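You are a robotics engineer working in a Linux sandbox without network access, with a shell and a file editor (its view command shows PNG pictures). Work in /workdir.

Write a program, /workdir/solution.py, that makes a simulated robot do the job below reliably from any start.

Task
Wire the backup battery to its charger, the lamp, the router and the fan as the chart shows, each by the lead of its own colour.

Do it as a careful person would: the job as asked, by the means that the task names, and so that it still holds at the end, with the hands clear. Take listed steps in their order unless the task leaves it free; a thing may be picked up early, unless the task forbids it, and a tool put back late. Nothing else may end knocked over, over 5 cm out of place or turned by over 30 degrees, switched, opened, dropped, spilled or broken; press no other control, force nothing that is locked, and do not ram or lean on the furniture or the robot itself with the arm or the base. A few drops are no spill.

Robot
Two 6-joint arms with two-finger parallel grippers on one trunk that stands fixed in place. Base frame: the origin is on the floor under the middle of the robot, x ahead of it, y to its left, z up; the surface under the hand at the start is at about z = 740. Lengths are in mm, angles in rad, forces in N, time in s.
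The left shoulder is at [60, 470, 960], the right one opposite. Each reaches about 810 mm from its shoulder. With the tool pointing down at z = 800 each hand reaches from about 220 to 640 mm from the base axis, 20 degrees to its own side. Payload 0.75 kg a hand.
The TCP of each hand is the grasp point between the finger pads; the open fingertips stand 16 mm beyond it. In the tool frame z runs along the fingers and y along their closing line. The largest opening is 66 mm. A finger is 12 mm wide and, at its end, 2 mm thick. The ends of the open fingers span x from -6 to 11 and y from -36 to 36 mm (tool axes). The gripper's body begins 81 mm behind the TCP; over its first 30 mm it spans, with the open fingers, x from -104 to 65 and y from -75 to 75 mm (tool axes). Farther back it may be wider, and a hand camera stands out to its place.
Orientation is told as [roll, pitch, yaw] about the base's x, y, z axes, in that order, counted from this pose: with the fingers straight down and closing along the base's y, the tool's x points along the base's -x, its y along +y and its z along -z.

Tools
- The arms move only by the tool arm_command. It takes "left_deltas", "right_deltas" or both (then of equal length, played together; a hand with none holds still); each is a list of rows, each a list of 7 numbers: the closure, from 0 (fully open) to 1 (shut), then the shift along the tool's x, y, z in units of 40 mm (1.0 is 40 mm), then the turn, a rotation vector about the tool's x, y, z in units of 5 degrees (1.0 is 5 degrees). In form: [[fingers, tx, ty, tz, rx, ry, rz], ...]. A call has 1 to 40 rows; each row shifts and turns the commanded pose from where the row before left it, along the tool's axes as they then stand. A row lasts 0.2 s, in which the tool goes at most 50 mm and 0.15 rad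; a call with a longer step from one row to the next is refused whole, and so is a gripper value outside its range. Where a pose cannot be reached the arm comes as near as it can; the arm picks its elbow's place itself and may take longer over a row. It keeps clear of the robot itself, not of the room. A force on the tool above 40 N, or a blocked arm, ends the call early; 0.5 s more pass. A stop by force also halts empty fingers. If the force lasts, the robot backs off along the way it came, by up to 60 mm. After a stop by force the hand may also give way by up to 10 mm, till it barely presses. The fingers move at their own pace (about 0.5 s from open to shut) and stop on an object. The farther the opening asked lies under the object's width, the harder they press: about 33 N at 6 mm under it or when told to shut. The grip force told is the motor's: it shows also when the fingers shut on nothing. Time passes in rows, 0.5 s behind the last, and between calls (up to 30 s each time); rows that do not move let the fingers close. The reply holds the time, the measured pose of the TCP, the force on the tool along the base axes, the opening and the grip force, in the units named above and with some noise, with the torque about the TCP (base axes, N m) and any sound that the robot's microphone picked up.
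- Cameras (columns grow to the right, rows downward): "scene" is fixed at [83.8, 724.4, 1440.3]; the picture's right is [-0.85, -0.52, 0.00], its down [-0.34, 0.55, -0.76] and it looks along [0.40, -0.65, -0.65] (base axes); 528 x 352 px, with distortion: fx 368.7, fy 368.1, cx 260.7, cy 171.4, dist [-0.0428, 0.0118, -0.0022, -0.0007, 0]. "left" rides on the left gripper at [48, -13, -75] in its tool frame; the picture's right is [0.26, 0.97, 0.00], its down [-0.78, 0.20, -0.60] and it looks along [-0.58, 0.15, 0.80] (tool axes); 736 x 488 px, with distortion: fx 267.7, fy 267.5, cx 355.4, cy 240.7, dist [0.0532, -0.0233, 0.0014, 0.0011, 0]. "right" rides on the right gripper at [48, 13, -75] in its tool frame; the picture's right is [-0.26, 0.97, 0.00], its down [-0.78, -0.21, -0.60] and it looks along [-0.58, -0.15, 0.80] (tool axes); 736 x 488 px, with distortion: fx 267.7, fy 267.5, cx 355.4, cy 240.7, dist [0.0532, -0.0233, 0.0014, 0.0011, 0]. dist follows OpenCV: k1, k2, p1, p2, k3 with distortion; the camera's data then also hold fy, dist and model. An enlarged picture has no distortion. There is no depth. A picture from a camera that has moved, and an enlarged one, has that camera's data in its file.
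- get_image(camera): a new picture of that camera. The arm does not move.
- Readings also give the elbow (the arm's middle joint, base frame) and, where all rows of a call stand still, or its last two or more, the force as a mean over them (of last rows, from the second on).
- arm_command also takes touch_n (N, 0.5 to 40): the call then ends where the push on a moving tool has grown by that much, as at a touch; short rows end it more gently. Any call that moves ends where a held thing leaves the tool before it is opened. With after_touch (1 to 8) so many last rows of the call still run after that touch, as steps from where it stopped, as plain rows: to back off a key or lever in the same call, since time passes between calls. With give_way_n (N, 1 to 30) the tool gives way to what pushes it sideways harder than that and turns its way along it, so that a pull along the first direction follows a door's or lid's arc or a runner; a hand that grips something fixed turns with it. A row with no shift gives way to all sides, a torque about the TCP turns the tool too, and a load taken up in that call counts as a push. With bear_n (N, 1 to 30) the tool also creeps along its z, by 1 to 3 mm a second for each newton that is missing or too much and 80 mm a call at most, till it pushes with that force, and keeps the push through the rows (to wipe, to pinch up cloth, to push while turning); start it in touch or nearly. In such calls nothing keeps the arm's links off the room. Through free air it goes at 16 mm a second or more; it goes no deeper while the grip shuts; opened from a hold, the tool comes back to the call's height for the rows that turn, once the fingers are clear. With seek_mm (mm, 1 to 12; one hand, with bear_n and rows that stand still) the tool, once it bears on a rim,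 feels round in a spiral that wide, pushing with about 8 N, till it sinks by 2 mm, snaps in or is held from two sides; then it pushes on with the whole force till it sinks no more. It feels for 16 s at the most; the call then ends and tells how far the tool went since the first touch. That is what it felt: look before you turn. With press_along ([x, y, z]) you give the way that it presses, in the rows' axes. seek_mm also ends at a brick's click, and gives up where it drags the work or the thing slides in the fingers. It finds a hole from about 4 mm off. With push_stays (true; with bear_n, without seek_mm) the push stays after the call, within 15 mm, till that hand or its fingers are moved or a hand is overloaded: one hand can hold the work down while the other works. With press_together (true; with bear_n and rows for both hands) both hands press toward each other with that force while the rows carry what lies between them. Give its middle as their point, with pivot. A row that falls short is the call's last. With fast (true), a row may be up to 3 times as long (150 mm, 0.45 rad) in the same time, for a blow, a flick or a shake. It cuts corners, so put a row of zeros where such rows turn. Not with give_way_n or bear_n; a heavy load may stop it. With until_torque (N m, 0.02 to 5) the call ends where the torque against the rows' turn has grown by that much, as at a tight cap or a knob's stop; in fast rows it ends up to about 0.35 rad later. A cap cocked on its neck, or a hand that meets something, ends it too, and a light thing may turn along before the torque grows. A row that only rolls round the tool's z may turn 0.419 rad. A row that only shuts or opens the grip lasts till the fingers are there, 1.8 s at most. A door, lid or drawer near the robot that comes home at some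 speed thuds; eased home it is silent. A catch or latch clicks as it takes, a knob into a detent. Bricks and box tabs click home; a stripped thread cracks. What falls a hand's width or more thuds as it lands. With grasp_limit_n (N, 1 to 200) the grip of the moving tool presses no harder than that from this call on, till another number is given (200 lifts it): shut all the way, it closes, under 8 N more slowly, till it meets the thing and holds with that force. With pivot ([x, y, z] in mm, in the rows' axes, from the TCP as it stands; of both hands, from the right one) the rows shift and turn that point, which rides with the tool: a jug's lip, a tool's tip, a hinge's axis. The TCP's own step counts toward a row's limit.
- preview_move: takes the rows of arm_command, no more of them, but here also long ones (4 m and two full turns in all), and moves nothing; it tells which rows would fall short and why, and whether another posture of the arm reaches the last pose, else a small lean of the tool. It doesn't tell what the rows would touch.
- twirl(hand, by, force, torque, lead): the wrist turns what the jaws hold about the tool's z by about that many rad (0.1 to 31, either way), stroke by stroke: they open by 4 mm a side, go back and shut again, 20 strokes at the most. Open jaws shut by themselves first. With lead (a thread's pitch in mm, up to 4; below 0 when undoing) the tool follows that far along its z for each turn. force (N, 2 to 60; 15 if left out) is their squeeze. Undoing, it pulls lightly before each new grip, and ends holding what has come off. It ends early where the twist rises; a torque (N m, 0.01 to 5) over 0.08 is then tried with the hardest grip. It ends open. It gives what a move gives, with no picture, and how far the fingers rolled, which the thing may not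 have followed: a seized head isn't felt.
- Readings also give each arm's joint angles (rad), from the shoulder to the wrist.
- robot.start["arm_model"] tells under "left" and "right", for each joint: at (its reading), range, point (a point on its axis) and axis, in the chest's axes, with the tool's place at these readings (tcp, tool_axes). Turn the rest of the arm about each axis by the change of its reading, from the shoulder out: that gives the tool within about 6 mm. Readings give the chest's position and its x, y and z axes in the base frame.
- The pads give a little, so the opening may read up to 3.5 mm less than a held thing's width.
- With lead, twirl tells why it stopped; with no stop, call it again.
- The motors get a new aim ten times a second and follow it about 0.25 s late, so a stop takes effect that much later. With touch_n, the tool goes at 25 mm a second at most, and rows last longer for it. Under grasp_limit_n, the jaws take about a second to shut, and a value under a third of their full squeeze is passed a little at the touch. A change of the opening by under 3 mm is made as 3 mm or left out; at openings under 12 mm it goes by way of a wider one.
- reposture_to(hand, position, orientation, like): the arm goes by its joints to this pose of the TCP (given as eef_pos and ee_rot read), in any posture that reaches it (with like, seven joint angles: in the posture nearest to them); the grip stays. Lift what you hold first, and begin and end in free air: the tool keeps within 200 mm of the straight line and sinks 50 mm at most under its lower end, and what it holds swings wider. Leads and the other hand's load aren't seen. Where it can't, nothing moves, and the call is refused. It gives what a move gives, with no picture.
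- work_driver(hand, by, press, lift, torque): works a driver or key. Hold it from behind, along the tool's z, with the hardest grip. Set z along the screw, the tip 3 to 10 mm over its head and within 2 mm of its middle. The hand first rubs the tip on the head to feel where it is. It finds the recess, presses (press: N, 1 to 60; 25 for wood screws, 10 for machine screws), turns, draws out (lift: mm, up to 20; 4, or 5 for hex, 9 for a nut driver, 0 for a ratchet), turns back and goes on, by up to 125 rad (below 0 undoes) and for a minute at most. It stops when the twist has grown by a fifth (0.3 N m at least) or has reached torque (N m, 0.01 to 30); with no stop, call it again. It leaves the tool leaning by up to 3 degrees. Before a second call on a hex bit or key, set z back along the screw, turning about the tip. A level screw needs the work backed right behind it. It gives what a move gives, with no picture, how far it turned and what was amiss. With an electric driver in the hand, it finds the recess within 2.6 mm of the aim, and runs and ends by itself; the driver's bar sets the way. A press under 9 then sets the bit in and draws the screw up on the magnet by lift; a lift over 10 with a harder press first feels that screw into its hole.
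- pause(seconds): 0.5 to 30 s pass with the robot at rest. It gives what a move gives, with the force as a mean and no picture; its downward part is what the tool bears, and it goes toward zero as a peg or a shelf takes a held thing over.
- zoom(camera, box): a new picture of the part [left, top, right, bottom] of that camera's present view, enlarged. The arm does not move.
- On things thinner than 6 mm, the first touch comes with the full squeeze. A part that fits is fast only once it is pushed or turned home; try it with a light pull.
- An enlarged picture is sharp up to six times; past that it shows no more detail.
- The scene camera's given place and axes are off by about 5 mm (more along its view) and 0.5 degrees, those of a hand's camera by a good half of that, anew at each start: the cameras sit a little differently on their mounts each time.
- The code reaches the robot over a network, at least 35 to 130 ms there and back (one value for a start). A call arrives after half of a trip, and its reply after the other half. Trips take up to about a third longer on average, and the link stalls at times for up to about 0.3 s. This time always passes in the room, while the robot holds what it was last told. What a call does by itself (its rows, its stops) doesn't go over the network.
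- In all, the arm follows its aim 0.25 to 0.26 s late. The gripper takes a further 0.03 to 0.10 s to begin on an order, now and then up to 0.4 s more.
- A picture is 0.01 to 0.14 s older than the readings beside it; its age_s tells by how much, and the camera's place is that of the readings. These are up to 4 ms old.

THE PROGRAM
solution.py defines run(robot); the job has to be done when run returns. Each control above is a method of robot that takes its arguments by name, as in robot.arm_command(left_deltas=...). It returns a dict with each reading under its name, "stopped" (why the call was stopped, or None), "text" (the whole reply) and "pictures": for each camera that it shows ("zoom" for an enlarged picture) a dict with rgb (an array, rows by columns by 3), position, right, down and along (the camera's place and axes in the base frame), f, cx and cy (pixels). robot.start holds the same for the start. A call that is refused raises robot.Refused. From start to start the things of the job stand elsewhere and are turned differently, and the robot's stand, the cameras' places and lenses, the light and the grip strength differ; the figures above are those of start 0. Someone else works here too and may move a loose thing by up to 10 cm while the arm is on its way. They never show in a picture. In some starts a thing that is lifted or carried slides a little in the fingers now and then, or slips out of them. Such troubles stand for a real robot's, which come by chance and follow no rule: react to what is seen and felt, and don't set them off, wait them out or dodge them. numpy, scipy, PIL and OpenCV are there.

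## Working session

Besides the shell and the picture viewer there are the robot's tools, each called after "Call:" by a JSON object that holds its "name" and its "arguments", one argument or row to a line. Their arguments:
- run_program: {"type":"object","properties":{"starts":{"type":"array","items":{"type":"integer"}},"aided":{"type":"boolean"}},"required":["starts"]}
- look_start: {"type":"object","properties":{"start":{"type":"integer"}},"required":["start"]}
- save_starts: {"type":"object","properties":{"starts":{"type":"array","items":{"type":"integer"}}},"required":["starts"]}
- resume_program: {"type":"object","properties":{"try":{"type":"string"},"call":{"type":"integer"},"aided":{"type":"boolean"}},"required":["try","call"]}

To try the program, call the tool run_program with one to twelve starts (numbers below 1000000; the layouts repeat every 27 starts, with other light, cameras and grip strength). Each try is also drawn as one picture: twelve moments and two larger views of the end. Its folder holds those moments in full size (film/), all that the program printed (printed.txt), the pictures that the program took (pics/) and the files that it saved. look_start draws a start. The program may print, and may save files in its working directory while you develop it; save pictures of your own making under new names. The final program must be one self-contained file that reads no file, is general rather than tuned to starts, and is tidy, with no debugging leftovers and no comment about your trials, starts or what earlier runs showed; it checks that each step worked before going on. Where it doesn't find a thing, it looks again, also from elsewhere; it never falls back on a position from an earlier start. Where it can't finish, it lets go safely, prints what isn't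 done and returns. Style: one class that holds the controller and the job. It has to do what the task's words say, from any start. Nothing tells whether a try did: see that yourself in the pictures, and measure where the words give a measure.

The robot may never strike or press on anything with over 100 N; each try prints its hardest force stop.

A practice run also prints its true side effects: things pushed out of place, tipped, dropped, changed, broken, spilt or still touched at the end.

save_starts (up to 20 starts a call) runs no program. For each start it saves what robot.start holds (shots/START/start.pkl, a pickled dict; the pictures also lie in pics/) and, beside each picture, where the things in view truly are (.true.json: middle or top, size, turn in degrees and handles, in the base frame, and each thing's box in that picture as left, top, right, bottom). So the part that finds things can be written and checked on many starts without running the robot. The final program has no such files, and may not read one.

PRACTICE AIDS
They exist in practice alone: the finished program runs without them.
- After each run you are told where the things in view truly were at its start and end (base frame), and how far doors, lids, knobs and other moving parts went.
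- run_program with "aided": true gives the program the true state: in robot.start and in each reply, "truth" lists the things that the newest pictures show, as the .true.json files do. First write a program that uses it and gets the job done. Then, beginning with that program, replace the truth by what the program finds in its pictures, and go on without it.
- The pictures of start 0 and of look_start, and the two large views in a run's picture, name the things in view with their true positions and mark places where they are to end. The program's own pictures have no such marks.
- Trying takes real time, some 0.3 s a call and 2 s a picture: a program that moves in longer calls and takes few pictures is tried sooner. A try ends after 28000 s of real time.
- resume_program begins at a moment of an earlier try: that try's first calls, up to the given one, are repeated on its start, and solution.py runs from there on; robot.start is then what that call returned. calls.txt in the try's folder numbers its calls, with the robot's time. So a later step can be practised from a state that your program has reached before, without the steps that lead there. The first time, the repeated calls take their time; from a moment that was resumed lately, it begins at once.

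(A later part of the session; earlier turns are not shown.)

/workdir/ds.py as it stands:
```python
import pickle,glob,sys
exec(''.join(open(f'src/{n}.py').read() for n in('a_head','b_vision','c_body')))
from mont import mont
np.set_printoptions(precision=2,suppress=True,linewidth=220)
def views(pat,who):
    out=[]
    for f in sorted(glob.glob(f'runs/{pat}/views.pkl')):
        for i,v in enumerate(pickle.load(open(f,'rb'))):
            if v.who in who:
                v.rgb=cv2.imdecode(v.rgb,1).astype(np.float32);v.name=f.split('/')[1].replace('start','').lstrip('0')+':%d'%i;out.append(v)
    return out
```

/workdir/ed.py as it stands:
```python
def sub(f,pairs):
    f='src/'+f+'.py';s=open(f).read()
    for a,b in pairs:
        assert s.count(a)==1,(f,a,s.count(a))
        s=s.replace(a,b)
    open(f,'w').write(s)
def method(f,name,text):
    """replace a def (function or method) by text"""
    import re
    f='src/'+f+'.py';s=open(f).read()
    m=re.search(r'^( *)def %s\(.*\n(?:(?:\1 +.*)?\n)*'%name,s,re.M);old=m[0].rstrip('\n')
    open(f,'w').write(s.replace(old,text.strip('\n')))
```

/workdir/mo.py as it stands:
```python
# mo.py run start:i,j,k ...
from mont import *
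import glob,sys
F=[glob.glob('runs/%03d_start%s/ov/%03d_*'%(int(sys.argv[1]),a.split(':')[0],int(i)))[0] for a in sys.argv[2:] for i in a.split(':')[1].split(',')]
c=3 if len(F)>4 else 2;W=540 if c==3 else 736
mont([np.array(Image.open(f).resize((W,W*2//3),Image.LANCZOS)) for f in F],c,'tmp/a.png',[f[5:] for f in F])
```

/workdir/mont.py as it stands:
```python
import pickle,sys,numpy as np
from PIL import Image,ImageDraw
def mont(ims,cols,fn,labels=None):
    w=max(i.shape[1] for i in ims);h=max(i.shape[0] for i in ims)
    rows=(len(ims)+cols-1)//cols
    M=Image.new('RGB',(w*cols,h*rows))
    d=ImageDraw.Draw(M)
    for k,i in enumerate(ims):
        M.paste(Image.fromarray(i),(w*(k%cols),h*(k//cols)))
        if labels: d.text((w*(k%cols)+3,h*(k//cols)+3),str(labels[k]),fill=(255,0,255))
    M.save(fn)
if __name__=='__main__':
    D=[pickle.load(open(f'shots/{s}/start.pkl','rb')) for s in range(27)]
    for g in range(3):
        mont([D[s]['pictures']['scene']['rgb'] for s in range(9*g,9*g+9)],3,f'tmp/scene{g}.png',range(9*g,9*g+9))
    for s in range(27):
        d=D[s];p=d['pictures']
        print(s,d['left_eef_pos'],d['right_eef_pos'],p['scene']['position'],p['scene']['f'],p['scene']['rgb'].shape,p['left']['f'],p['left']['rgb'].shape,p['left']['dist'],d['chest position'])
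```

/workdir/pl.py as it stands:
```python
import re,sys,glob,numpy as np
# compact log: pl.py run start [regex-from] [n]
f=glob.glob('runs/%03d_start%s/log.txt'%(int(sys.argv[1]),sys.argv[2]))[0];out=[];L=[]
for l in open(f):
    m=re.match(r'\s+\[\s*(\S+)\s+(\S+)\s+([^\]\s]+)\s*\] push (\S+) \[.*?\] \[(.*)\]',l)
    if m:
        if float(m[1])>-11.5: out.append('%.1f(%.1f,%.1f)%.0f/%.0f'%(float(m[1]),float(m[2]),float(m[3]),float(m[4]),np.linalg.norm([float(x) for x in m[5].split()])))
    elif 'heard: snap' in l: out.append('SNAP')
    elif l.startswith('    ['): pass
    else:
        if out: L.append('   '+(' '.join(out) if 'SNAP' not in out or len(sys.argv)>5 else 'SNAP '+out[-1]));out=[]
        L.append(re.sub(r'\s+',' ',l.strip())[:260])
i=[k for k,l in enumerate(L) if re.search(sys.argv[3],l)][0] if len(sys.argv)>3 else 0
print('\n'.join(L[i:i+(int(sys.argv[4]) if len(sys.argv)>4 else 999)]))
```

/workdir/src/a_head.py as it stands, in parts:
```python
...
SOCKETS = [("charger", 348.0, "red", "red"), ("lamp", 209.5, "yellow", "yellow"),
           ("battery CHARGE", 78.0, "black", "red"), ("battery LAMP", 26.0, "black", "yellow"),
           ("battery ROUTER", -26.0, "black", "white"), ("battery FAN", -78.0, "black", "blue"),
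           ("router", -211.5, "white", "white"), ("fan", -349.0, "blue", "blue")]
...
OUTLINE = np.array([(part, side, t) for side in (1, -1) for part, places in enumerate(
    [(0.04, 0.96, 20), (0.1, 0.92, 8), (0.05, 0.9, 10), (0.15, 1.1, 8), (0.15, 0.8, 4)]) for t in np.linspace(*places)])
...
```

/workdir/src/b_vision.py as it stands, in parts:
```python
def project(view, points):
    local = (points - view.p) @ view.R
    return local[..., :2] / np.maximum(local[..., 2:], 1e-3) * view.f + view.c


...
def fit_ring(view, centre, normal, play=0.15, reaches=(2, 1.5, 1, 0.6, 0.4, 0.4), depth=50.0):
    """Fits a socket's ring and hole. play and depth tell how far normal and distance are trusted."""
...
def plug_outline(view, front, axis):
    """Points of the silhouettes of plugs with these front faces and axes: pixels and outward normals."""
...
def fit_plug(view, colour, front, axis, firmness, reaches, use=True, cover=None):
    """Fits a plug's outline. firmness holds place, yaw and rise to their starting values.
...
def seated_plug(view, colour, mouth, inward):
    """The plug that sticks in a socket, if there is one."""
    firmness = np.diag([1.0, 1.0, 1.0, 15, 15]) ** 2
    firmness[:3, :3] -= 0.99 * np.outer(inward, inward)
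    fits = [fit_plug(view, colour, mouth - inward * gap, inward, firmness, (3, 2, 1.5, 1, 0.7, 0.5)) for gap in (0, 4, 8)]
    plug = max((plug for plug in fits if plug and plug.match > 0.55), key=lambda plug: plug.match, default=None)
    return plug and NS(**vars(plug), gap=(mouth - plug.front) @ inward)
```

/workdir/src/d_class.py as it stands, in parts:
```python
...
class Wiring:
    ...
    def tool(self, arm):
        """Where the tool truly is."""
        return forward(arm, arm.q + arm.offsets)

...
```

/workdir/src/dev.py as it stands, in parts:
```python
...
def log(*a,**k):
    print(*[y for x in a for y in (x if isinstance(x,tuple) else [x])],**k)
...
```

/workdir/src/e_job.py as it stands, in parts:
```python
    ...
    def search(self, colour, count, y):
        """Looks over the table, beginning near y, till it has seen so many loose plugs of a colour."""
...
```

```bash
cd /workdir; python pl.py 23 14 '== 5' 40 | cut -c1-200; echo ---21; python pl.py 23 21 '== [57]' 24 | cut -c1-200; echo ---23; python pl.py 23 23 '== [57]' 50 | cut -c1-200; echo ---24; grep -E '^(seen|==|The)' runs/023_start24/log.txt | cut -c1-100; for s in 14 23 24; do ls runs/023_start$s/ov | sed -n '53,80p' | sed 's/.jpg//' | tr '\n' ' '; echo; done
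```

```text
== 5 blue right t 468.1 [385.19 25.7 746.78] [ 0.97 0.23 -0.01] 0.55 0.8 [ 1.16 0.75 1.34 -0.62 0.8 1.31]
hover [383.67 25.2 747.59] moved [-1.57 -0.26 0.89] 0.92
down [ 1.99 0.95 0.95 -0.39 -0.28 -0.29]
cross 0 [-0.03 1.23 -0.29]
grip 11.5 33.1
held [-12.43 1.97 21.27] change [-0.3 1.97 1.32] [ 1. 0.01 -0.01] 0.89
entry 0.2 0.1 [ 0.96 0.62 1.63 -0.73 0.62 1.54]
held [-12.51 1.91 21.43] change [ 0.15 -0.06 -0.1 ] [ 1. -0. 0.] 0.93
ring [0.72 0.05 0.24] 0.92 0.78
   SNAP -0.8(0.3,-0.5)12/27
haul right t 539.5 [ 501.15 -297.09 745.98] [-0.03 -1. 0.01] [ 466.49 -197.92 758.11] [ 0.25 -0.01 -0.97] 15.564499963085966 [ 0.66 0.54 1.65 -0.23 0.77 0.86]
>> t=550 stopped in row 12 (right hand): the force on the tool passed its limit at 40 N (the readings are from after the stop); the commanded pose is now the measured one
The blue lead: stopped in row 12 (right hand): the force on the tool passed its limit at 40 N (the readings are from after the stop); the commanded pose is now the measured one.
haul right t 565.5 [ 502.88 -282.6 746.94] [ 0.3 -0.95 -0.02] [ 464.9 -202.57 758.11] [ 0.24 -0.08 -0.97] 17.146213346987967 [ 0.67 0.56 1.62 -0.28 0.84 1.15]
down [-0.28 -0.14 -1.1 ]
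grip 1.5 33.0
>> t=589 stopped in row 32 (right hand): the force on the tool passed its limit at 40 N (the readings are from after the stop); the commanded pose is now the measured one
The blue lead: stopped in row 32 (right hand): the force on the tool passed its limit at 40 N (the readings are from after the stop); the commanded pose is now the measured one.
>> t=596 stopped in row 3 (right hand): the force on the tool passed its limit at 40 N (the readings are from after the stop); the commanded pose is now the measured one
The blue lead: stopped in row 3 (right hand): the force on the tool passed its limit at 40 N (the readings are from after the stop); the commanded pose is now the measured one.
>> t=597 stopped in row 4 (right hand): the force on the tool passed its limit at 42 N (the readings are from after the stop); the commanded pose is now the measured one
The blue lead: stopped in row 4 (right hand): the force on the tool passed its limit at 42 N (the readings are from after the stop); the commanded pose is now the measured one.
>> t=598 stopped in row 4 (right hand): the force on the tool passed its limit at 41 N (the readings are from after the stop); the commanded pose is now the measured one
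The blue lead: stopped in row 4 (right hand): the force on the tool passed its limit at 41 N (the readings are from after the stop); the commanded pose is now the measured one.
>> t=600 stopped in row 4 (right hand): the force on the tool passed its limit at 40 N (the readings are from after the stop); the commanded pose is now the measured one
The blue lead: stopped in row 4 (right hand): the force on the tool passed its limit at 40 N (the readings are from after the stop); the commanded pose is now the measured one.
>> t=601 stopped in row 4 (right hand): the force on the tool passed its limit at 42 N (the readings are from after the stop); the commanded pose is now the measured one
The blue lead: stopped in row 4 (right hand): the force on the tool passed its limit at 42 N (the readings are from after the stop); the commanded pose is now the measured one.
seen 6 [(0.88, 2.9), (0.96, 2.7)]
seen 5 [(0.92, 0.5)]
seen 4 [(0.76, -0.1)]
seen 3 [(0.98, 0.6)]
seen 2 [(0.91, 0.5)]
seen 1 [(0.97, 1.3)]
seen 0 [(1.0, 1.4)]
haul right t 646.6 [ 485.08 -157.05 747.65] [-0.38 0.92 -0.03] [ 450.57 -292.17 758.11] [ 0.2 0.14 -0.97] 13.47155354224548 [ 0.4 0.37 1.96 0.09 0.57 -0.28]
down [ 1.66 0.2 -1.2 ]
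grip 0.0 25.7
The blue lead: the fingers missed their grip.
The blue lead: its plug lies where no hand can take it.
---21
== 7 blue right t 488.8 [ 436.84 -424.27 745.45] [ 0.83 -0.56 -0.02] 0.65 1.1 [ 0.46 0.25 2.35 1.85 -0.58 -0.95]
hover [ 433.43 -424.87 745.36] moved [-3.45 -0.68 0.08] 0.92
down [ 2.15 0.26 -0.98]
cross 0 [ 1.53 -0.98 -0.98]
grip 11.2 31.0
held [-9.74 0.56 23.71] change [-1.61 0.56 -0.01] [ 1. -0.02 -0.02] 0.91
entry 0.2 -0.1 [ 0.54 0.19 2.5 1.34 -0.42 -0.91]
held [-9.38 0.61 23.1 ] change [-0.67 0.04 0.25] [ 1. -0. -0.] 0.93
ring [ 0.23 0.45 -0.88] 0.64 0.82
   SNAP -0.5(-0.1,0.4)16/32
haul right t 557.1 [ 483.24 -125.71 746.99] [ 0.45 -0.9 -0.01] [450.49 -71.13 758.7 ] [ 0.39 -0.27 -0.88] 11.057800566677582 [ 0.97 0.89 1.05 2.61 -1.25 -1.38]
>> t=577 stopped in row 11 (right hand): the force on the tool passed its limit at 40 N (the readings are from after the stop); the commanded pose is now the measured one
The blue lead: stopped in row 11 (right hand): the force on the tool passed its limit at 40 N (the readings are from after the stop); the commanded pose is now the measured one.
haul right t 591.5 [ 483.62 -125.85 746.44] [ 0.44 -0.9 -0.01] [453.95 -73.53 757.61] [ 0.24 -0.06 -0.97] 12.32335402424619 [ 0.87 0.81 1.15 -0.25 1.09 1.24]
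down [7.37 7.09 6.68 6.05 5.86 5.27 1.43 0.58]
grip 2.8 31.0
== 5 blue right t 631.6 [ 470.25 -105.6 746.39] [ 0.77 -0.64 -0.01] 0.55 3.2 [ 0.96 0.87 1.1 2.57 -1.27 -1.29]
hover [ 468.24 -105.14 746.59] moved [-1.83 0.67 0.23] 0.95
down [3.39 2.6 2.36 2.19]
down [ 6.72 5. 4.17 3.28 -1.38]
cross [-76. -62.] 20 [-6.22 6.59 -1.69]
grip 11.6 30.6
held [-22.04 0.88 25.66] change [10.19 0.88 2.6 ] [ 1. -0. -0.03] 0.93
entry 0.2 0.0 [ 1.03 0.59 1.69 2.35 -0.73 -1.5 ]
---23
== 7 blue right t 560.9 [ 498.39 -322.98 746.65] [ 1. -0.03 -0.01] 0.65 1.8 [ 0.48 0.34 2.18 -1.46 0.3 1.87]
hover [ 496.89 -323.4 747.31] moved [-1.5 -0.22 0.68] 0.97
down [ 2.87 -0.47 0.03 -0.87]
cross 0 [ 1.26 0.94 -0.87]
grip 11.2 31.1
held [-9.97 0.53 22.11] change [-2.4 0.53 1.4 ] [ 1. -0. -0.02] 0.76
entry 0.3 -0.3 [ 0.4 0.3 2.34 -1.7 0.48 1.88]
held [-10.14 0.44 22.44] change [ 0.34 -0.09 -0.15] [1. 0. 0.] 0.84
ring [-0.99 0.29 0.23] 0.6 0.9
   SNAP -1.6(-0.2,-0.4)10/25
== 5 blue right t 646.5 [493.56 -12.04 745.87] [ 0.89 0.46 -0. ] 0.55 0.9 [ 0.89 0.76 1.31 -0.39 0.59 0.68]
hover [492.07 -10.18 746.79] moved [-1.46 1.8 1.04] 0.8
down [8.97 7.69 6.6 5.89 5.29 3.76 2.55 2.37]
down [ 4.02 0.64 -0.51 -1.19]
cross [-41. 33.] 20 [-0.12 0.36 -0.98]
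grip 11.4 31.3
held [-21.03 -0.27 28.14] change [10.62 -0.27 -0.04] [ 1. -0.01 0.02] 0.75
entry 0.1 0.0 [ 0.87 0.56 1.71 -0.71 0.64 1.4 ]
>> t=706 heard: thud
>> t=706 stopped in row 7 (right hand): the force on the tool passed its limit at 40 N (the readings are from after the stop); the commanded pose is now the measured one
The blue lead: stopped in row 7 (right hand): the force on the tool passed its limit at 40 N (the readings are from after the stop); the commanded pose is now the measured one.
>> t=708 stopped in row 7 (right hand): the force on the tool passed its limit at 53 N (the readings are from after the stop); the commanded pose is now the measured one
== 5 blue right t 716.2 [419.51 54.73 747.17] [0.26 0.97 0. ] 0.35 2.7 [ 0.92 0.89 1.01 0.16 0.93 -0.47]
hover [418.7 55.35 746.31] moved [-0.74 0.6 -0.52] 0.94
down [ 1.25 -0.59 -1.11]
cross [-22. -15.] -5 [ 0.45 -3.08 -1.1 ]
grip 11.5 31.1
held [-17. 0.6 18.68] change [3.52 0.6 0.65] [1. 0.01 0. ] 0.76
entry 0.6 0.0 [ 0.8 0.61 1.56 -0.37 0.77 1.06]
>> t=745 stopped in row 14 (right hand): the force on the tool passed its limit at 40 N (the readings are from after the stop); the commanded pose is now the measured one
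The blue lead: stopped in row 14 (right hand): the force on the tool passed its limit at 40 N (the readings are from after the stop); the commanded pose is now the measured one.
>> t=746 stopped in row 6 (right hand): the force on the tool passed its limit at 40 N (the readings are from after the stop); the commanded pose is now the measured one
== 5 blue right t 754.4 [449.71 -22.32 746.71] [ 0.82 0.58 -0.01] 0.55 0.6 [ 0.92 0.64 1.55 -0.37 0.45 0.6 ]
hover [447.8 -22.39 746.81] moved [-1.85 -0.16 0.19] 0.83
>> t=763 stopped in row 9 (right hand): the force on the tool passed its limit at 40 N (the readings are from after the stop); the commanded pose is now the measured one
The blue lead: stopped in row 9 (right hand): the force on the tool passed its limit at 40 N (the readings are from after the stop); the commanded pose is now the measured one.
haul right t 794.0 [449.35 -24.35 746.37] [0.81 0.58 0. ] [384.43 -66.35 756.43] [ 0. 0. -1.] 7.773100557974887 [0.89 0.74 1.27 0. 1.14 0.32]
down [ 0.84 -0.72]
grip 2.4 31.1
== 5 blue right t 824.1 [ 415.31 -100.59 746.4 ] [ 1. 0.02 -0.01] 0.55 0.4 [ 1.01 0.54 1.74 2.38 -0.69 -1.59]
The blue lead: the arm did not follow.
== 5 blue right t 832.2 [415.32 -99.98 746.9 ] [ 1. 0.02 -0.01] 0.35 1.0 [ 0.94 0.57 1.62 -0.4 0.78 1.18]
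hover [ 413.83 -100.42 746.55] moved [-1.48 -0.38 -0.23] 0.99
down [-0.97]
cross [29. 33.] 0 [-8.89 4.97 -0.97]
grip 11.5 31.0
held [-26.3 0.29 20.6 ] change [12.92 0.29 2.04] [0.99 0.01 0.12] 0.88
entry 0.2 0.1 [ 0.74 0.58 1.57 -0.13 0.76 0.87]
held [-25.96 0.27 19.93] change [-0.49 -0.01 0.58] [ 1. -0. -0.] 0.92
ring [ 0.25 0.28 -0.51] 1.0 0.68
---24
== 2 red left t 80.6 [420.24  59.12 746.85] [ 0.96  0.27 -0.01] 0.55 0.7 [ 1.08  0.74  1.36  2.5  -1
== 0 red left t 154.2 [333.57 357.16 746.43] [ 0.97  0.26 -0.01] 0.55 1.0 [ 0.76  0.05  2.62  1.89 -
== 1 yellow left t 230.2 [426.35 315.87 745.69] [ 0.76 -0.64  0.01] 0.65 2.6 [ 0.23  0.21  2.44 -1.2
== 3 yellow left t 299.8 [381.89 131.09 746.46] [0.97 0.22 0.  ] 0.55 0.6 [ 1.07  0.51  1.81  2.38 -
== 6 white right t 375.0 [ 329.48 -293.43  747.04] [ 0.93 -0.36 -0.01] 0.55 0.3 [ 0.97  0.17  2.41 -
== 4 white right t 439.7 [ 380.31 -113.46  747.  ] [ 0.77 -0.64 -0.  ] 0.45 0.7 [ 1.06  0.67  1.46 -
== 5 blue right t 504.6 [424.23 -72.78 747.28] [ 0.98 -0.22 -0.01] 0.55 0.4 [ 1.05  0.69  1.46  2.47
== 7 blue right t 580.3 [ 339.46 -371.74  746.07] [ 0.94 -0.35 -0.  ] 0.65 1.1 [ 0.8   0.1   2.64  1
seen 7 [(0.8, 2.0)]
seen 6 [(0.96, 2.2)]
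seen 5 [(0.8, 1.6)]
seen 4 []
seen 3 [(0.98, -0.9)]
seen 2 [(0.86, -0.6)]
seen 1 [(0.9, 1.6)]
seen 0 [(0.99, 2.6)]
seen 4 []
The white lead: no loose plug is to be seen.
seen 7 [(0.86, 2.0)]
seen 6 [(0.98, 2.0)]
seen 5 [(0.79, 1.4)]
seen 3 [(0.98, -1.0)]
seen 2 [(0.86, -0.3)]
seen 1 [(0.96, 2.2)]
seen 0 [(0.99, 2.8), (0.99, 3.0), (0.95, 3.2)]
seen 4 []
The white lead: no loose plug is to be seen.
seen 7 [(0.88, 2.0)]
seen 6 [(0.96, 2.1)]
seen 5 [(0.85, 1.8)]
seen 3 [(0.99, -0.9)]
seen 2 [(0.88, -0.4)]
seen 1 [(0.95, 2.0)]
seen 0 [(1.0, 3.4), (0.97, 3.1), (0.98, 3.1)]
052_search_r_537 053_haul_r_539 054_search_r_557 055_search_r_560 056_search_r_563 057_haul_r_565 058_plug_in_r_603 059_plug_in_r_605 060_plug_in_r_607 061_plug_in_r_609 062_plug_in_l_618 063_plug_in_l_620 064_plug_in_l_623 065_plug_in_l_626 066_search_r_632 067_search_r_635 068_search_r_637 069_search_r_641 070_search_r_643 071_haul_r_646 072_search_r_675 073_search_r_678 074_search_r_680 075_search_r_684 076_search_r_686 077_haul_r_689 078_search_r_692 079_search_r_695 
052_search_r_554 053_search_r_557 054_search_r_560 055_hover_r_568 056_measure_r_587 057_measure_r_590 058_sight_socket_r_592 059_search_r_626 060_search_r_628 061_search_r_631 062_search_r_635 063_search_r_637 064_search_r_640 065_search_l_646 066_hover_r_657 067_measure_r_703 068_search_r_716 069_hover_r_722 070_measure_r_741 071_search_r_754 072_hover_r_760 073_search_r_765 074_search_r_768 075_search_r_771 076_search_r_774 077_search_r_777 078_search_r_780 079_search_l_785 
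052_search_r_577 053_search_r_580 054_hover_r_589 055_measure_r_607 056_measure_r_610 057_sight_socket_r_612 058_plug_in_r_652 059_plug_in_r_654 060_plug_in_r_657 061_plug_in_r_659 062_plug_in_r_662 063_plug_in_r_664 064_plug_in_l_672 065_plug_in_l_675 066_plug_in_l_677 067_plug_in_l_680 068_search_r_688 069_search_r_690 070_search_r_693 071_search_l_700 072_search_l_702 073_search_l_705 074_search_r_711 075_search_r_714 076_search_r_717 077_search_l_722 078_search_l_724 079_search_l_727 
```

```bash
cd /workdir && ls runs/023_start21/ov | grep -E 'haul|hover' | tail -4; python mo.py 23 14:53,57,71 23:65,66,67,68 24:61,62
```

```text
050_hover_r_498.jpg
055_haul_r_557.jpg
057_haul_r_591.jpg
059_hover_r_641.jpg
```

View /workdir/tmp/a.png

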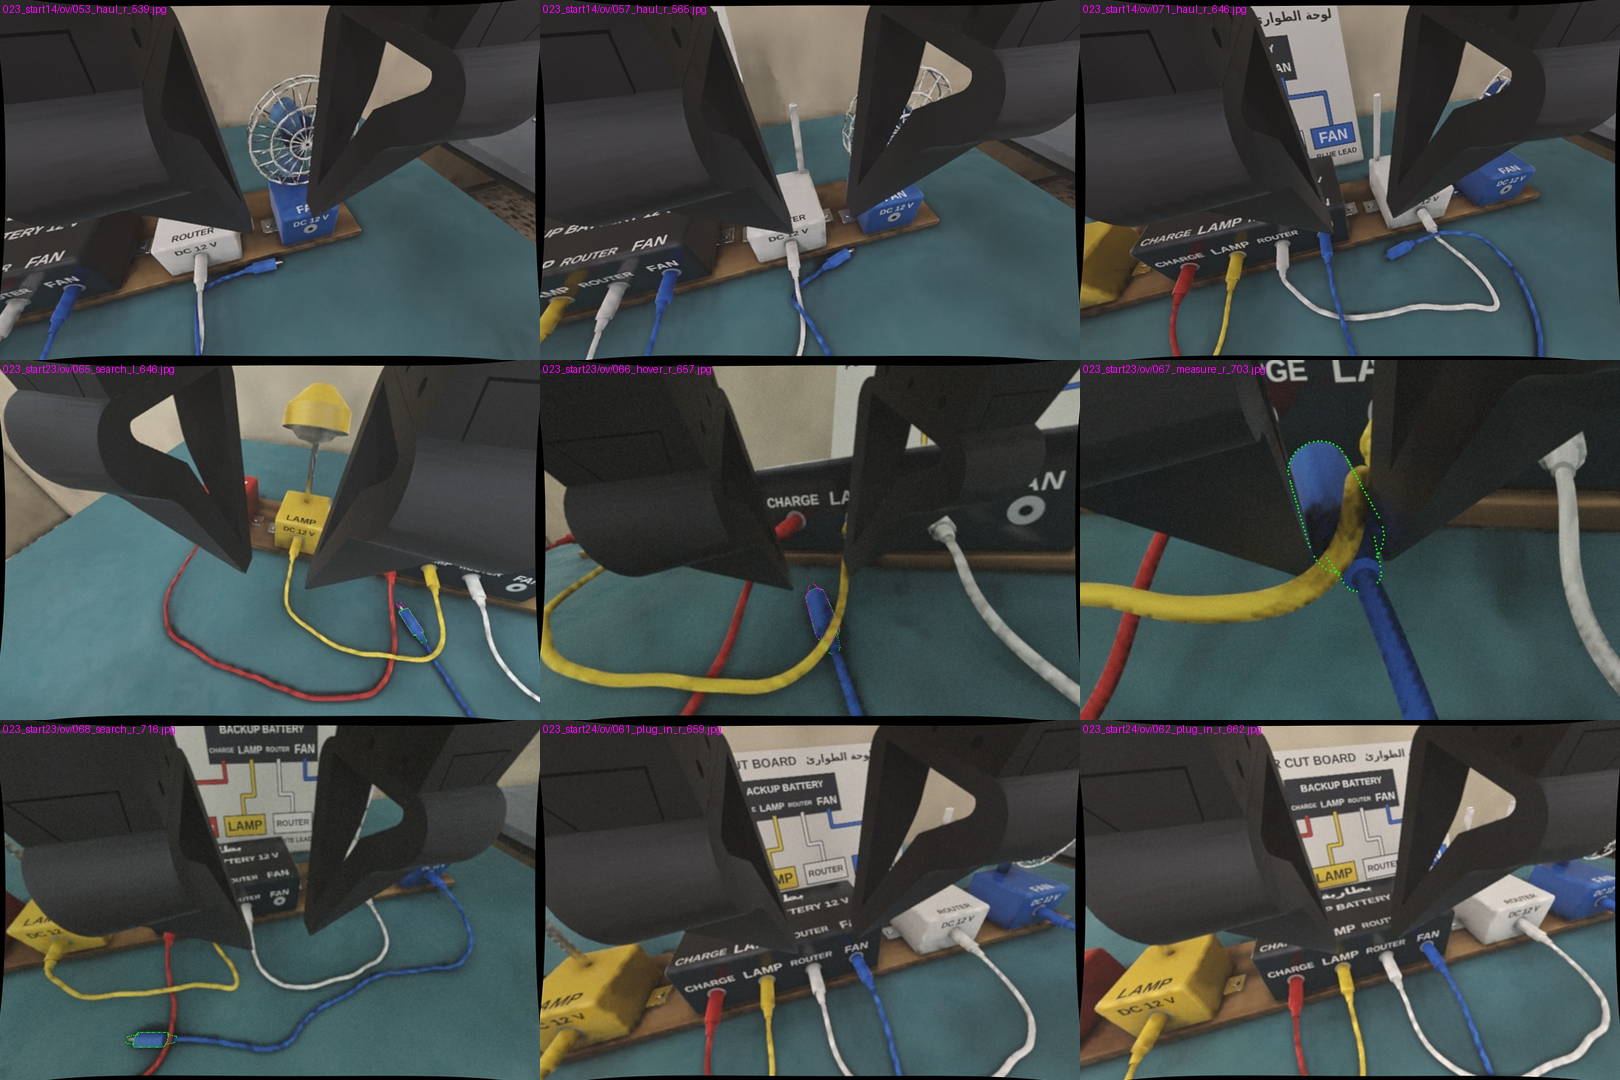

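```bash
cd /workdir && python - <<'E'
import glob,re
for f in sorted(glob.glob('runs/02[0-3]_start*/log.txt')):
    for blk in open(f).read().split('\n== ')[1:]:
        m=re.search(r'^cross \[\s*(\S+)\s+([^\]]+)\] (\S+) (\[.*\])',blk,re.M)
        if m and float(m[2])>-32:
            g=re.search(r'^grip (\S+)',blk,re.M);h=re.search(r'^held.*change (\[.*?\]).* (\S+)$',blk,re.M);t=re.search(r'^The \w+ lead: (.{25})',blk,re.M)
            print(f[6:8],f.split('start')[1].split('/')[0],' '.join(blk.split()[:5]),m[1],m[2],'back',m[3],'downs',blk.count('\ndown'),'grip',g and g[1],h and (h[1].split()[0:2],h[2]),t and t[1])
E
cat > sv.py <<'E'
from ds import *
V=[v for v in views('023_start24',['plug_in']) if v.name.split(':')[1] in('61','62','63')]
ims=[]
for v in V:
    mouth,inw=v.sockets[4];u=project(v,mouth-inw*18).astype(int)
    im=cv2.resize(v.rgb[u[1]-50:u[1]+50,u[0]-50:u[0]+50],None,fx=5,fy=5,interpolation=cv2.INTER_CUBIC).clip(0,255).astype(np.uint8)
    print([round(m,2) for P,m in v.marks])
    for P,c in ((plug_outline(v,mouth,inw)[0],(255,0,0)),(v.marks[0][0],(0,255,0))):
        for q in P: cv2.circle(im,tuple(int(x) for x in (q-u+50.5)*5),1,c,-1)
    ims.append(im[::-1,::-1])
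mont(ims,3,'tmp/a.png',['']*3)
E
python sv.py
```

```text
21 1 5 blue right t 479.3 -6. 1. back -20 downs 1 grip 11.6 (['[-3.52', '-0.3'], '0.86') None
21 10 5 blue right t 617.3 -10. 1. back -20 downs 1 grip 11.4 (['[-7.1', '2.63'], '0.89') None
21 11 5 blue right t 668.6 11. 27. back 0 downs 1 grip 11.5 (['[-3.36', '-1.03'], '0.95') None
21 2 3 yellow left t 305.1 -26. -19. back 0 downs 1 grip 11.7 (['[-2.23', '0.73'], '0.96') None
21 2 4 white right t 451.5 -63. -23. back 0 downs 1 grip 11.3 (['[-0.9', '2.1'], '0.89') None
21 4 6 white right t 424.8 26. 33. back 0 downs 1 grip 11.6 (['[-0.1', '0.9'], '0.89') None
21 5 4 white right t 465.6 -95. 1. back -20 downs 1 grip 11.6 (['[-3.21', '-0.17'], '0.88') None
21 7 3 yellow right t 306.0 -29. 33. back 40 downs 1 grip 11.3 (['[8.53', '2.9'], '0.82') None
21 8 3 yellow left t 277.1 -23. -17. back 0 downs 1 grip 11.6 (['[-1.91', '-1.01'], '0.98') None
21 8 5 blue right t 565.4 -40. -17. back 0 downs 1 grip 11.6 (['[-3.18', '0.59'], '0.86') None
22 13 2 red left t 142.4 -45. 33. back 60 downs 1 grip 2.5 None the fingers did not close
22 13 2 red left t 217.9 6. 33. back 5 downs 1 grip 11.3 (['[-3.2', '-1.52'], '0.89') None
22 15 1 yellow left t 282.0 -20. -16. back -5 downs 1 grip 11.5 (['[-1.52', '-0.82'], '0.96') None
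22 18 5 blue right t 565.5 -14. 0. back -20 downs 1 grip 11.5 (['[-7.48', '-0.45'], '0.95') None
22 19 1 yellow left t 214.1 -64. -24. back 0 downs 1 grip 11.5 (['[-2.45', '0.77'], '0.93') None
23 13 2 red left t 143.0 -45. 9. back 60 downs 1 grip 2.3 None the fingers missed their 
23 13 2 red left t 194.6 -33. 33. back 45 downs 1 grip 6.8 None the fingers missed their 
23 13 2 red left t 235.1 -35. 33. back 50 downs 2 grip 2.9 None the fingers missed their 
23 13 1 yellow left t 399.1 -54. -29. back 0 downs 2 grip 11.4 (['[', '0.23'], '0.95') None
23 14 7 blue right t 1288.7 -17. 27. back 30 downs 1 grip 11.5 (['[', '8.39'], '0.64') stopped in row 7 (right h
23 23 5 blue right t 646.5 -41. 33. back 20 downs 2 grip 11.4 (['[10.62', '-0.27'], '0.75') stopped in row 7 (right h
23 23 5 blue right t 716.2 -22. -15. back -5 downs 1 grip 11.5 (['[3.52', '0.6'], '0.76') stopped in row 14 (right 
23 23 5 blue right t 832.2 29. 33. back 0 downs 1 grip 11.5 (['[12.92', '0.29'], '0.88') None
[np.float64(0.45), np.float64(0.45), np.float64(0.43)]
[np.float64(0.53), np.float64(0.53), np.float64(0.53)]
[np.float64(0.54), np.float64(0.54), np.float64(0.54)]
```

View /workdir/tmp/a.png

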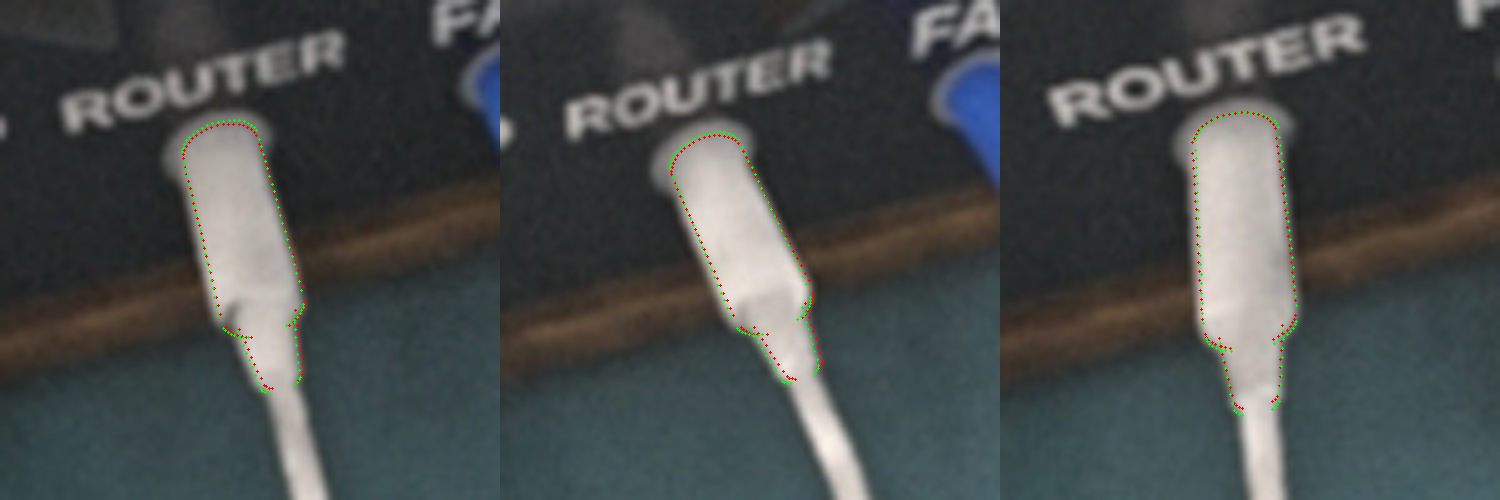

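```bash
cd /workdir && python - <<'E'
from ed import *
method('b_vision','seated_plug','''def seated_plug(view, colour, mouth, inward):
    """The plug that sticks in a socket, if there is one."""
    cover = np.zeros(view.rgb.shape[:2], np.uint8)
    firmness = np.diag([1.0, 1.0, 1.0, 15, 15]) ** 2
    firmness[:3, :3] -= 0.99 * np.outer(inward, inward)
    fits = [fit_plug(view, colour, mouth - inward * gap, inward, firmness, (3, 2, 1.5, 1, 0.7, 0.5), cover=cover)
            for gap in (0, 4, 8)]
    plug = max((plug for plug in fits if plug and plug.match > 0.55), key=lambda plug: plug.match, default=None)
    return plug and NS(**vars(plug), gap=(mouth - plug.front) @ inward)
''')
E
cat > sv2.py <<'E'
from ds import *
from collections import defaultdict
R=defaultdict(list)
for v in views('02[1-3]_start*',['plug_in']):
    k=int(np.argmin([np.linalg.norm((m-i*75-v.tool.p)[:2]) for m,i in v.sockets]));m,i=v.sockets[k]
    if np.linalg.norm((m-i*75-v.tool.p)[:2])>9: continue
    p=seated_plug(v,SOCKETS[k][3],m,i)
    r=fit_ring(v,m,i,0.01,(2,1.5,1,0.6,0.4,0.4),0.5)
    R[k,k in v.done].append((p.match,p.gap,(r.centre-p.front)@i,r.rim,(p.front-m)[2]) if p else (0,0,0,0,0))
for k in sorted(R):
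    a=np.array(R[k]);print(k,len(a),'match',np.percentile(a[:,0],[0,50]),'gap',np.percentile(a[:,1],[0,10,50,90,100]),'ring gap',np.percentile(a[:,2],[0,10,50,90,100]),'rim',np.percentile(a[:,3],[0,50]),'dz',np.percentile(a[:,4],[0,50,100]))
E
python sv2.py
```

```text
(0, False) 2 match [0.99 0.99] gap [3.82 3.91 4.25 4.59 4.68] ring gap [3.84 3.96 4.43 4.89 5.01] rim [0.75 0.76] dz [0.17 0.21 0.24]
(0, True) 30 match [0.93 1.  ] gap [0.89 0.98 1.56 2.43 3.09] ring gap [0.98 1.2  1.34 1.69 2.06] rim [0.71 0.74] dz [-0.53 -0.21  0.17]
(1, True) 30 match [0.96 1.  ] gap [0.79 1.01 1.38 1.9  2.41] ring gap [-0.46  1.19  1.55  2.04  2.36] rim [0.31 0.56] dz [-0.49 -0.1   0.27]
(2, False) 2 match [0. 0.] gap [0. 0. 0. 0. 0.] ring gap [0. 0. 0. 0. 0.] rim [0. 0.] dz [0. 0. 0.]
(2, True) 30 match [0.96 1.  ] gap [-1.04 -0.41  0.76  1.63  1.98] ring gap [0.26 0.51 0.94 1.44 1.78] rim [0.72 0.75] dz [-0.16  0.08  0.63]
(3, True) 27 match [0.91 1.  ] gap [-1.46 -0.39  0.9   1.46  2.67] ring gap [-0.1   0.2   0.85  1.57  1.88] rim [0.61 0.74] dz [-0.2   0.2   0.53]
(4, False) 2 match [0.77 0.77] gap [-0.5  -0.44 -0.2   0.04  0.1 ] ring gap [-0.1  -0.07  0.06  0.19  0.23] rim [0.6  0.61] dz [1.05 1.06 1.08]
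(4, True) 28 match [0.73 0.79] gap [-1.58 -1.18 -0.31  1.64  3.51] ring gap [-1.36 -1.06 -0.05  1.75  3.64] rim [0.57 0.68] dz [0.21 0.94 1.37]
(5, True) 26 match [0.96 0.99] gap [0.16 0.2  0.89 1.4  1.57] ring gap [0.45 0.58 0.78 1.16 1.27] rim [0.72 0.75] dz [-0.14  0.08  0.33]
(6, False) 1 match [0.95 0.95] gap [2.4 2.4 2.4 2.4 2.4] ring gap [2.33 2.33 2.33 2.33 2.33] rim [0.61 0.61] dz [0.69 0.69 0.69]
(6, True) 30 match [0.9 1. ] gap [0.56 0.86 1.62 2.12 3.67] ring gap [0.67 0.92 1.52 1.91 3.36] rim [0.47 0.6 ] dz [-0.05  0.23  0.42]
(7, True) 24 match [0.9  0.96] gap [0.67 0.86 1.48 1.9  2.2 ] ring gap [1.   1.13 1.44 1.66 1.91] rim [0.58 0.74] dz [-0.56 -0.09  0.25]
```

```bash
cd /workdir && python - <<'E'
from ed import *
method('b_vision','seated_plug','''def seated_plug(view, colour, mouth, inward):
    """The plug that sticks in a socket, if there is one, with its gap to the socket's ring."""
    ring = fit_ring(view, mouth, inward, 0.01, depth=0.5)
    if ring and ring.rim > 0.45 and np.linalg.norm(ring.centre - mouth) < 3:
        mouth = ring.centre
    use, cover = OUTLINE[:, 0] != 2, np.zeros(view.rgb.shape[:2], np.uint8)
    firmness = np.diag([1.0, 1.0, 5.0, 15, 60]) ** 2
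    firmness[:3, :3] -= 0.99 * np.outer(inward, inward)
    fits = [fit_plug(view, colour, mouth - inward * gap, inward, firmness, (3, 2, 1.5, 1, 0.7, 0.5), use, cover)
            for gap in (0, 4, 8)]
    plug = max((plug for plug in fits if plug and plug.match > 0.55), key=lambda plug: plug.match, default=None)
    return plug and NS(**vars(plug), gap=(mouth - plug.front) @ inward)
''')
E
cat > sv2.py <<'E'
from ds import *
from collections import defaultdict
R=defaultdict(list)
for v in views('02[1-3]_start*',['plug_in']):
    k=int(np.argmin([np.linalg.norm((m-i*75-v.tool.p)[:2]) for m,i in v.sockets]));m,i=v.sockets[k]
    if np.linalg.norm((m-i*75-v.tool.p)[:2])>9: continue
    p=seated_plug(v,SOCKETS[k][3],m,i)
    R[k,k in v.done].append((p.match,p.gap) if p else (0,0))
    if p and p.gap>2.3: print(v.name,k,p.gap,p.match)
for k in sorted(R):
    a=np.array(R[k]);print(k,len(a),'match',np.percentile(a[:,0],[0,50]),'gap',np.percentile(a[:,1],[0,10,50,90,100]))
E
python sv2.py
```

```text
21_11:34 0 3.8426231025489312 1.0
21_11:50 0 5.540189459880879 0.9722222222222222
21_8:67 4 2.3288220505970747 1.0
23_14:114 6 2.918892064580194 0.9305555555555556
23_14:136 6 3.3648330878691524 0.8888888888888888
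23_21:66 4 3.611490717919925 1.0
(0, False) 2 match [0.97 0.99] gap [3.84 4.01 4.69 5.37 5.54]
(0, True) 30 match [0.96 1.  ] gap [-0.23 -0.2   0.21  0.91  1.67]
(1, True) 30 match [0.93 1.  ] gap [-0.01  0.17  0.79  1.27  1.99]
(2, False) 2 match [0. 0.] gap [0. 0. 0. 0. 0.]
(2, True) 30 match [0.94 1.  ] gap [-0.86 -0.15  0.33  0.86  1.46]
(3, True) 27 match [0.89 1.  ] gap [-0.78  0.05  0.25  0.85  1.39]
(4, False) 2 match [0.96 0.97] gap [0.68 0.68 0.69 0.69 0.7 ]
(4, True) 28 match [0.9  0.97] gap [-0.27  0.11  0.46  1.26  3.61]
(5, True) 26 match [0.94 0.99] gap [-0.69 -0.34  0.1   0.45  0.91]
(6, False) 1 match [0.89 0.89] gap [3.36 3.36 3.36 3.36 3.36]
(6, True) 30 match [0.86 1.  ] gap [-0.11  0.29  1.02  1.45  2.92]
(7, True) 24 match [0.9  0.97] gap [-0.55 -0.38  0.28  0.53  1.25]
```

```bash
cd /workdir && grep 'seen 4' runs/023_start21/log.txt; python pl.py 23 14 'seen 6' 200 1 | grep -B8 'pushed' | cut -c1-420 | grep -v '^>> t\|haul\|down\|The'; python pl.py 23 24 'seen 0' 200 1 | grep -B8 'pushed' | cut -c1-420| grep -v '^>> t'; cat > sv.py <<'E'
from ds import *
ims=[]
for r,n,k in (('021_start8',67,4),('023_start21',66,4),('023_start14',58,6),('023_start14',114,6),('023_start14',136,6),('023_start24',59,6)):
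    v=[v for v in views(r,['plug_in']) if v.name.endswith(':%d'%n)][0]
    mouth,inw=v.sockets[k];u=project(v,mouth-inw*18).astype(int);p=seated_plug(v,SOCKETS[k][3],mouth,inw)
    im=cv2.resize(v.rgb[u[1]-50:u[1]+50,u[0]-50:u[0]+50],None,fx=4,fy=4,interpolation=cv2.INTER_CUBIC).clip(0,255).astype(np.uint8)
    for q in plug_outline(v,p.front,p.axis)[0][::2]: cv2.circle(im,tuple(int(x) for x in (q-u+50.5)*4),1,(0,255,0),-1)
    ims.append((im[::-1,::-1],'%s %.1f'%(v.name,p.gap)))
for r in ('023_start14','023_start24'):
    v=views(r,['push_home'])[0];ims.append((cv2.resize(v.rgb[::-1,::-1][:,124:612],(400,400)).astype(np.uint8),v.name))
mont([a for a,b in ims],4,'tmp/a.png',[b for a,b in ims])
E
python sv.py
```

```text
seen 4 [(0.77, 3.6), (0.8, 2.3)]
grip 0.4 32.8
seen 6 [(0.95, 3.8), (0.9, 3.5), (0.92, 3.9)]
grip 3.3 32.9
   -5.4(-0.1,-0.3)0/10 -4.5(0.1,-0.5)2/13 -3.9(0.4,-0.6)4/17 -3.6(0.8,-0.6)5/14 -3.0(0.3,-0.6)7/13 -2.6(0.7,-0.3)9/22 -1.3(1.3,0.3)11/15 -1.3(1.2,0.3)12/23 -0.3(1.9,0.3)14/27 1.1(0.4,0.9)15/24 2.2(1.0,1.4)16/30 4.8(1.8,2.3)17/31 6.2(2.3,1.8)16/33 6.6(2.8,1.2)17/31 7.0(3.0,0.8)19/35
   4.3(4.9,-0.8)21/4
>> pushed 6 namespace(home=False, inside=np.True_, firm=np.False_)
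--
seen 0 [(0.99, 1.5)]
seen 6 [(0.93, 2.5)]
grip 3.0 32.6
   -3.7(0.4,0.2)0/9 -3.3(0.6,-0.9)1/13 -2.9(0.8,-1.3)3/13 -2.9(0.8,-1.6)5/21 -2.9(0.9,-1.7)8/20 -2.8(1.0,-1.7)10/16 -2.4(0.4,-1.7)12/22 -2.4(0.7,-1.4)14/30 -2.3(0.8,-1.3)17/30 -2.1(0.9,-1.2)19/32 -1.9(0.6,-1.1)21/32 -1.9(0.5,-1.1)23/36
   -2.4(2.4,-1.1)26/5
   -2.5(3.0,-0.9)32/5
>> pushed 6 namespace(home=False, inside=np.True_, firm=np.True_)
seen 1 [(0.96, 2.2)]
seen 0 [(0.99, 2.8), (0.99, 3.0), (0.95, 3.2)]
grip 1.8 33.8
   -4.3(1.1,-1.9)0/16 -4.3(1.2,-2.1)2/19 -4.2(1.0,-2.1)4/17 -4.2(1.1,-2.1)6/21 -4.0(1.4,-1.9)9/24 -4.0(1.4,-2.0)11/26 -3.8(1.2,-2.0)13/29 -3.5(1.7,-1.8)16/32 -3.6(1.5,-1.8)18/38 -3.5(1.9,-1.7)20/35 -3.3(1.8,-1.6)22/37
   -4.3(1.7,-2.6)25/3
   -4.3(1.6,-2.7)31/3
>> pushed 0 namespace(home=False, inside=np.True_, firm=np.True_)
--
grip 2.1 32.8
   -4.7(0.1,-1.4)0/14 -4.2(0.2,-1.9)2/19 -4.3(0.2,-1.7)4/16 -4.2(0.4,-1.6)6/22 -4.2(0.2,-1.6)8/20 -4.0(0.7,-1.4)11/26 -3.9(0.5,-1.4)13/28 -4.0(0.5,-1.5)15/31 -3.6(0.5,-1.8)18/31 -3.4(0.9,-1.7)20/39
   -4.3(0.3,-2.5)22/4
   -4.2(0.1,-2.8)28/5
   -4.1(-0.0,-3.1)34/5
>> pushed 0 namespace(home=False, inside=np.True_, firm=np.True_)
```

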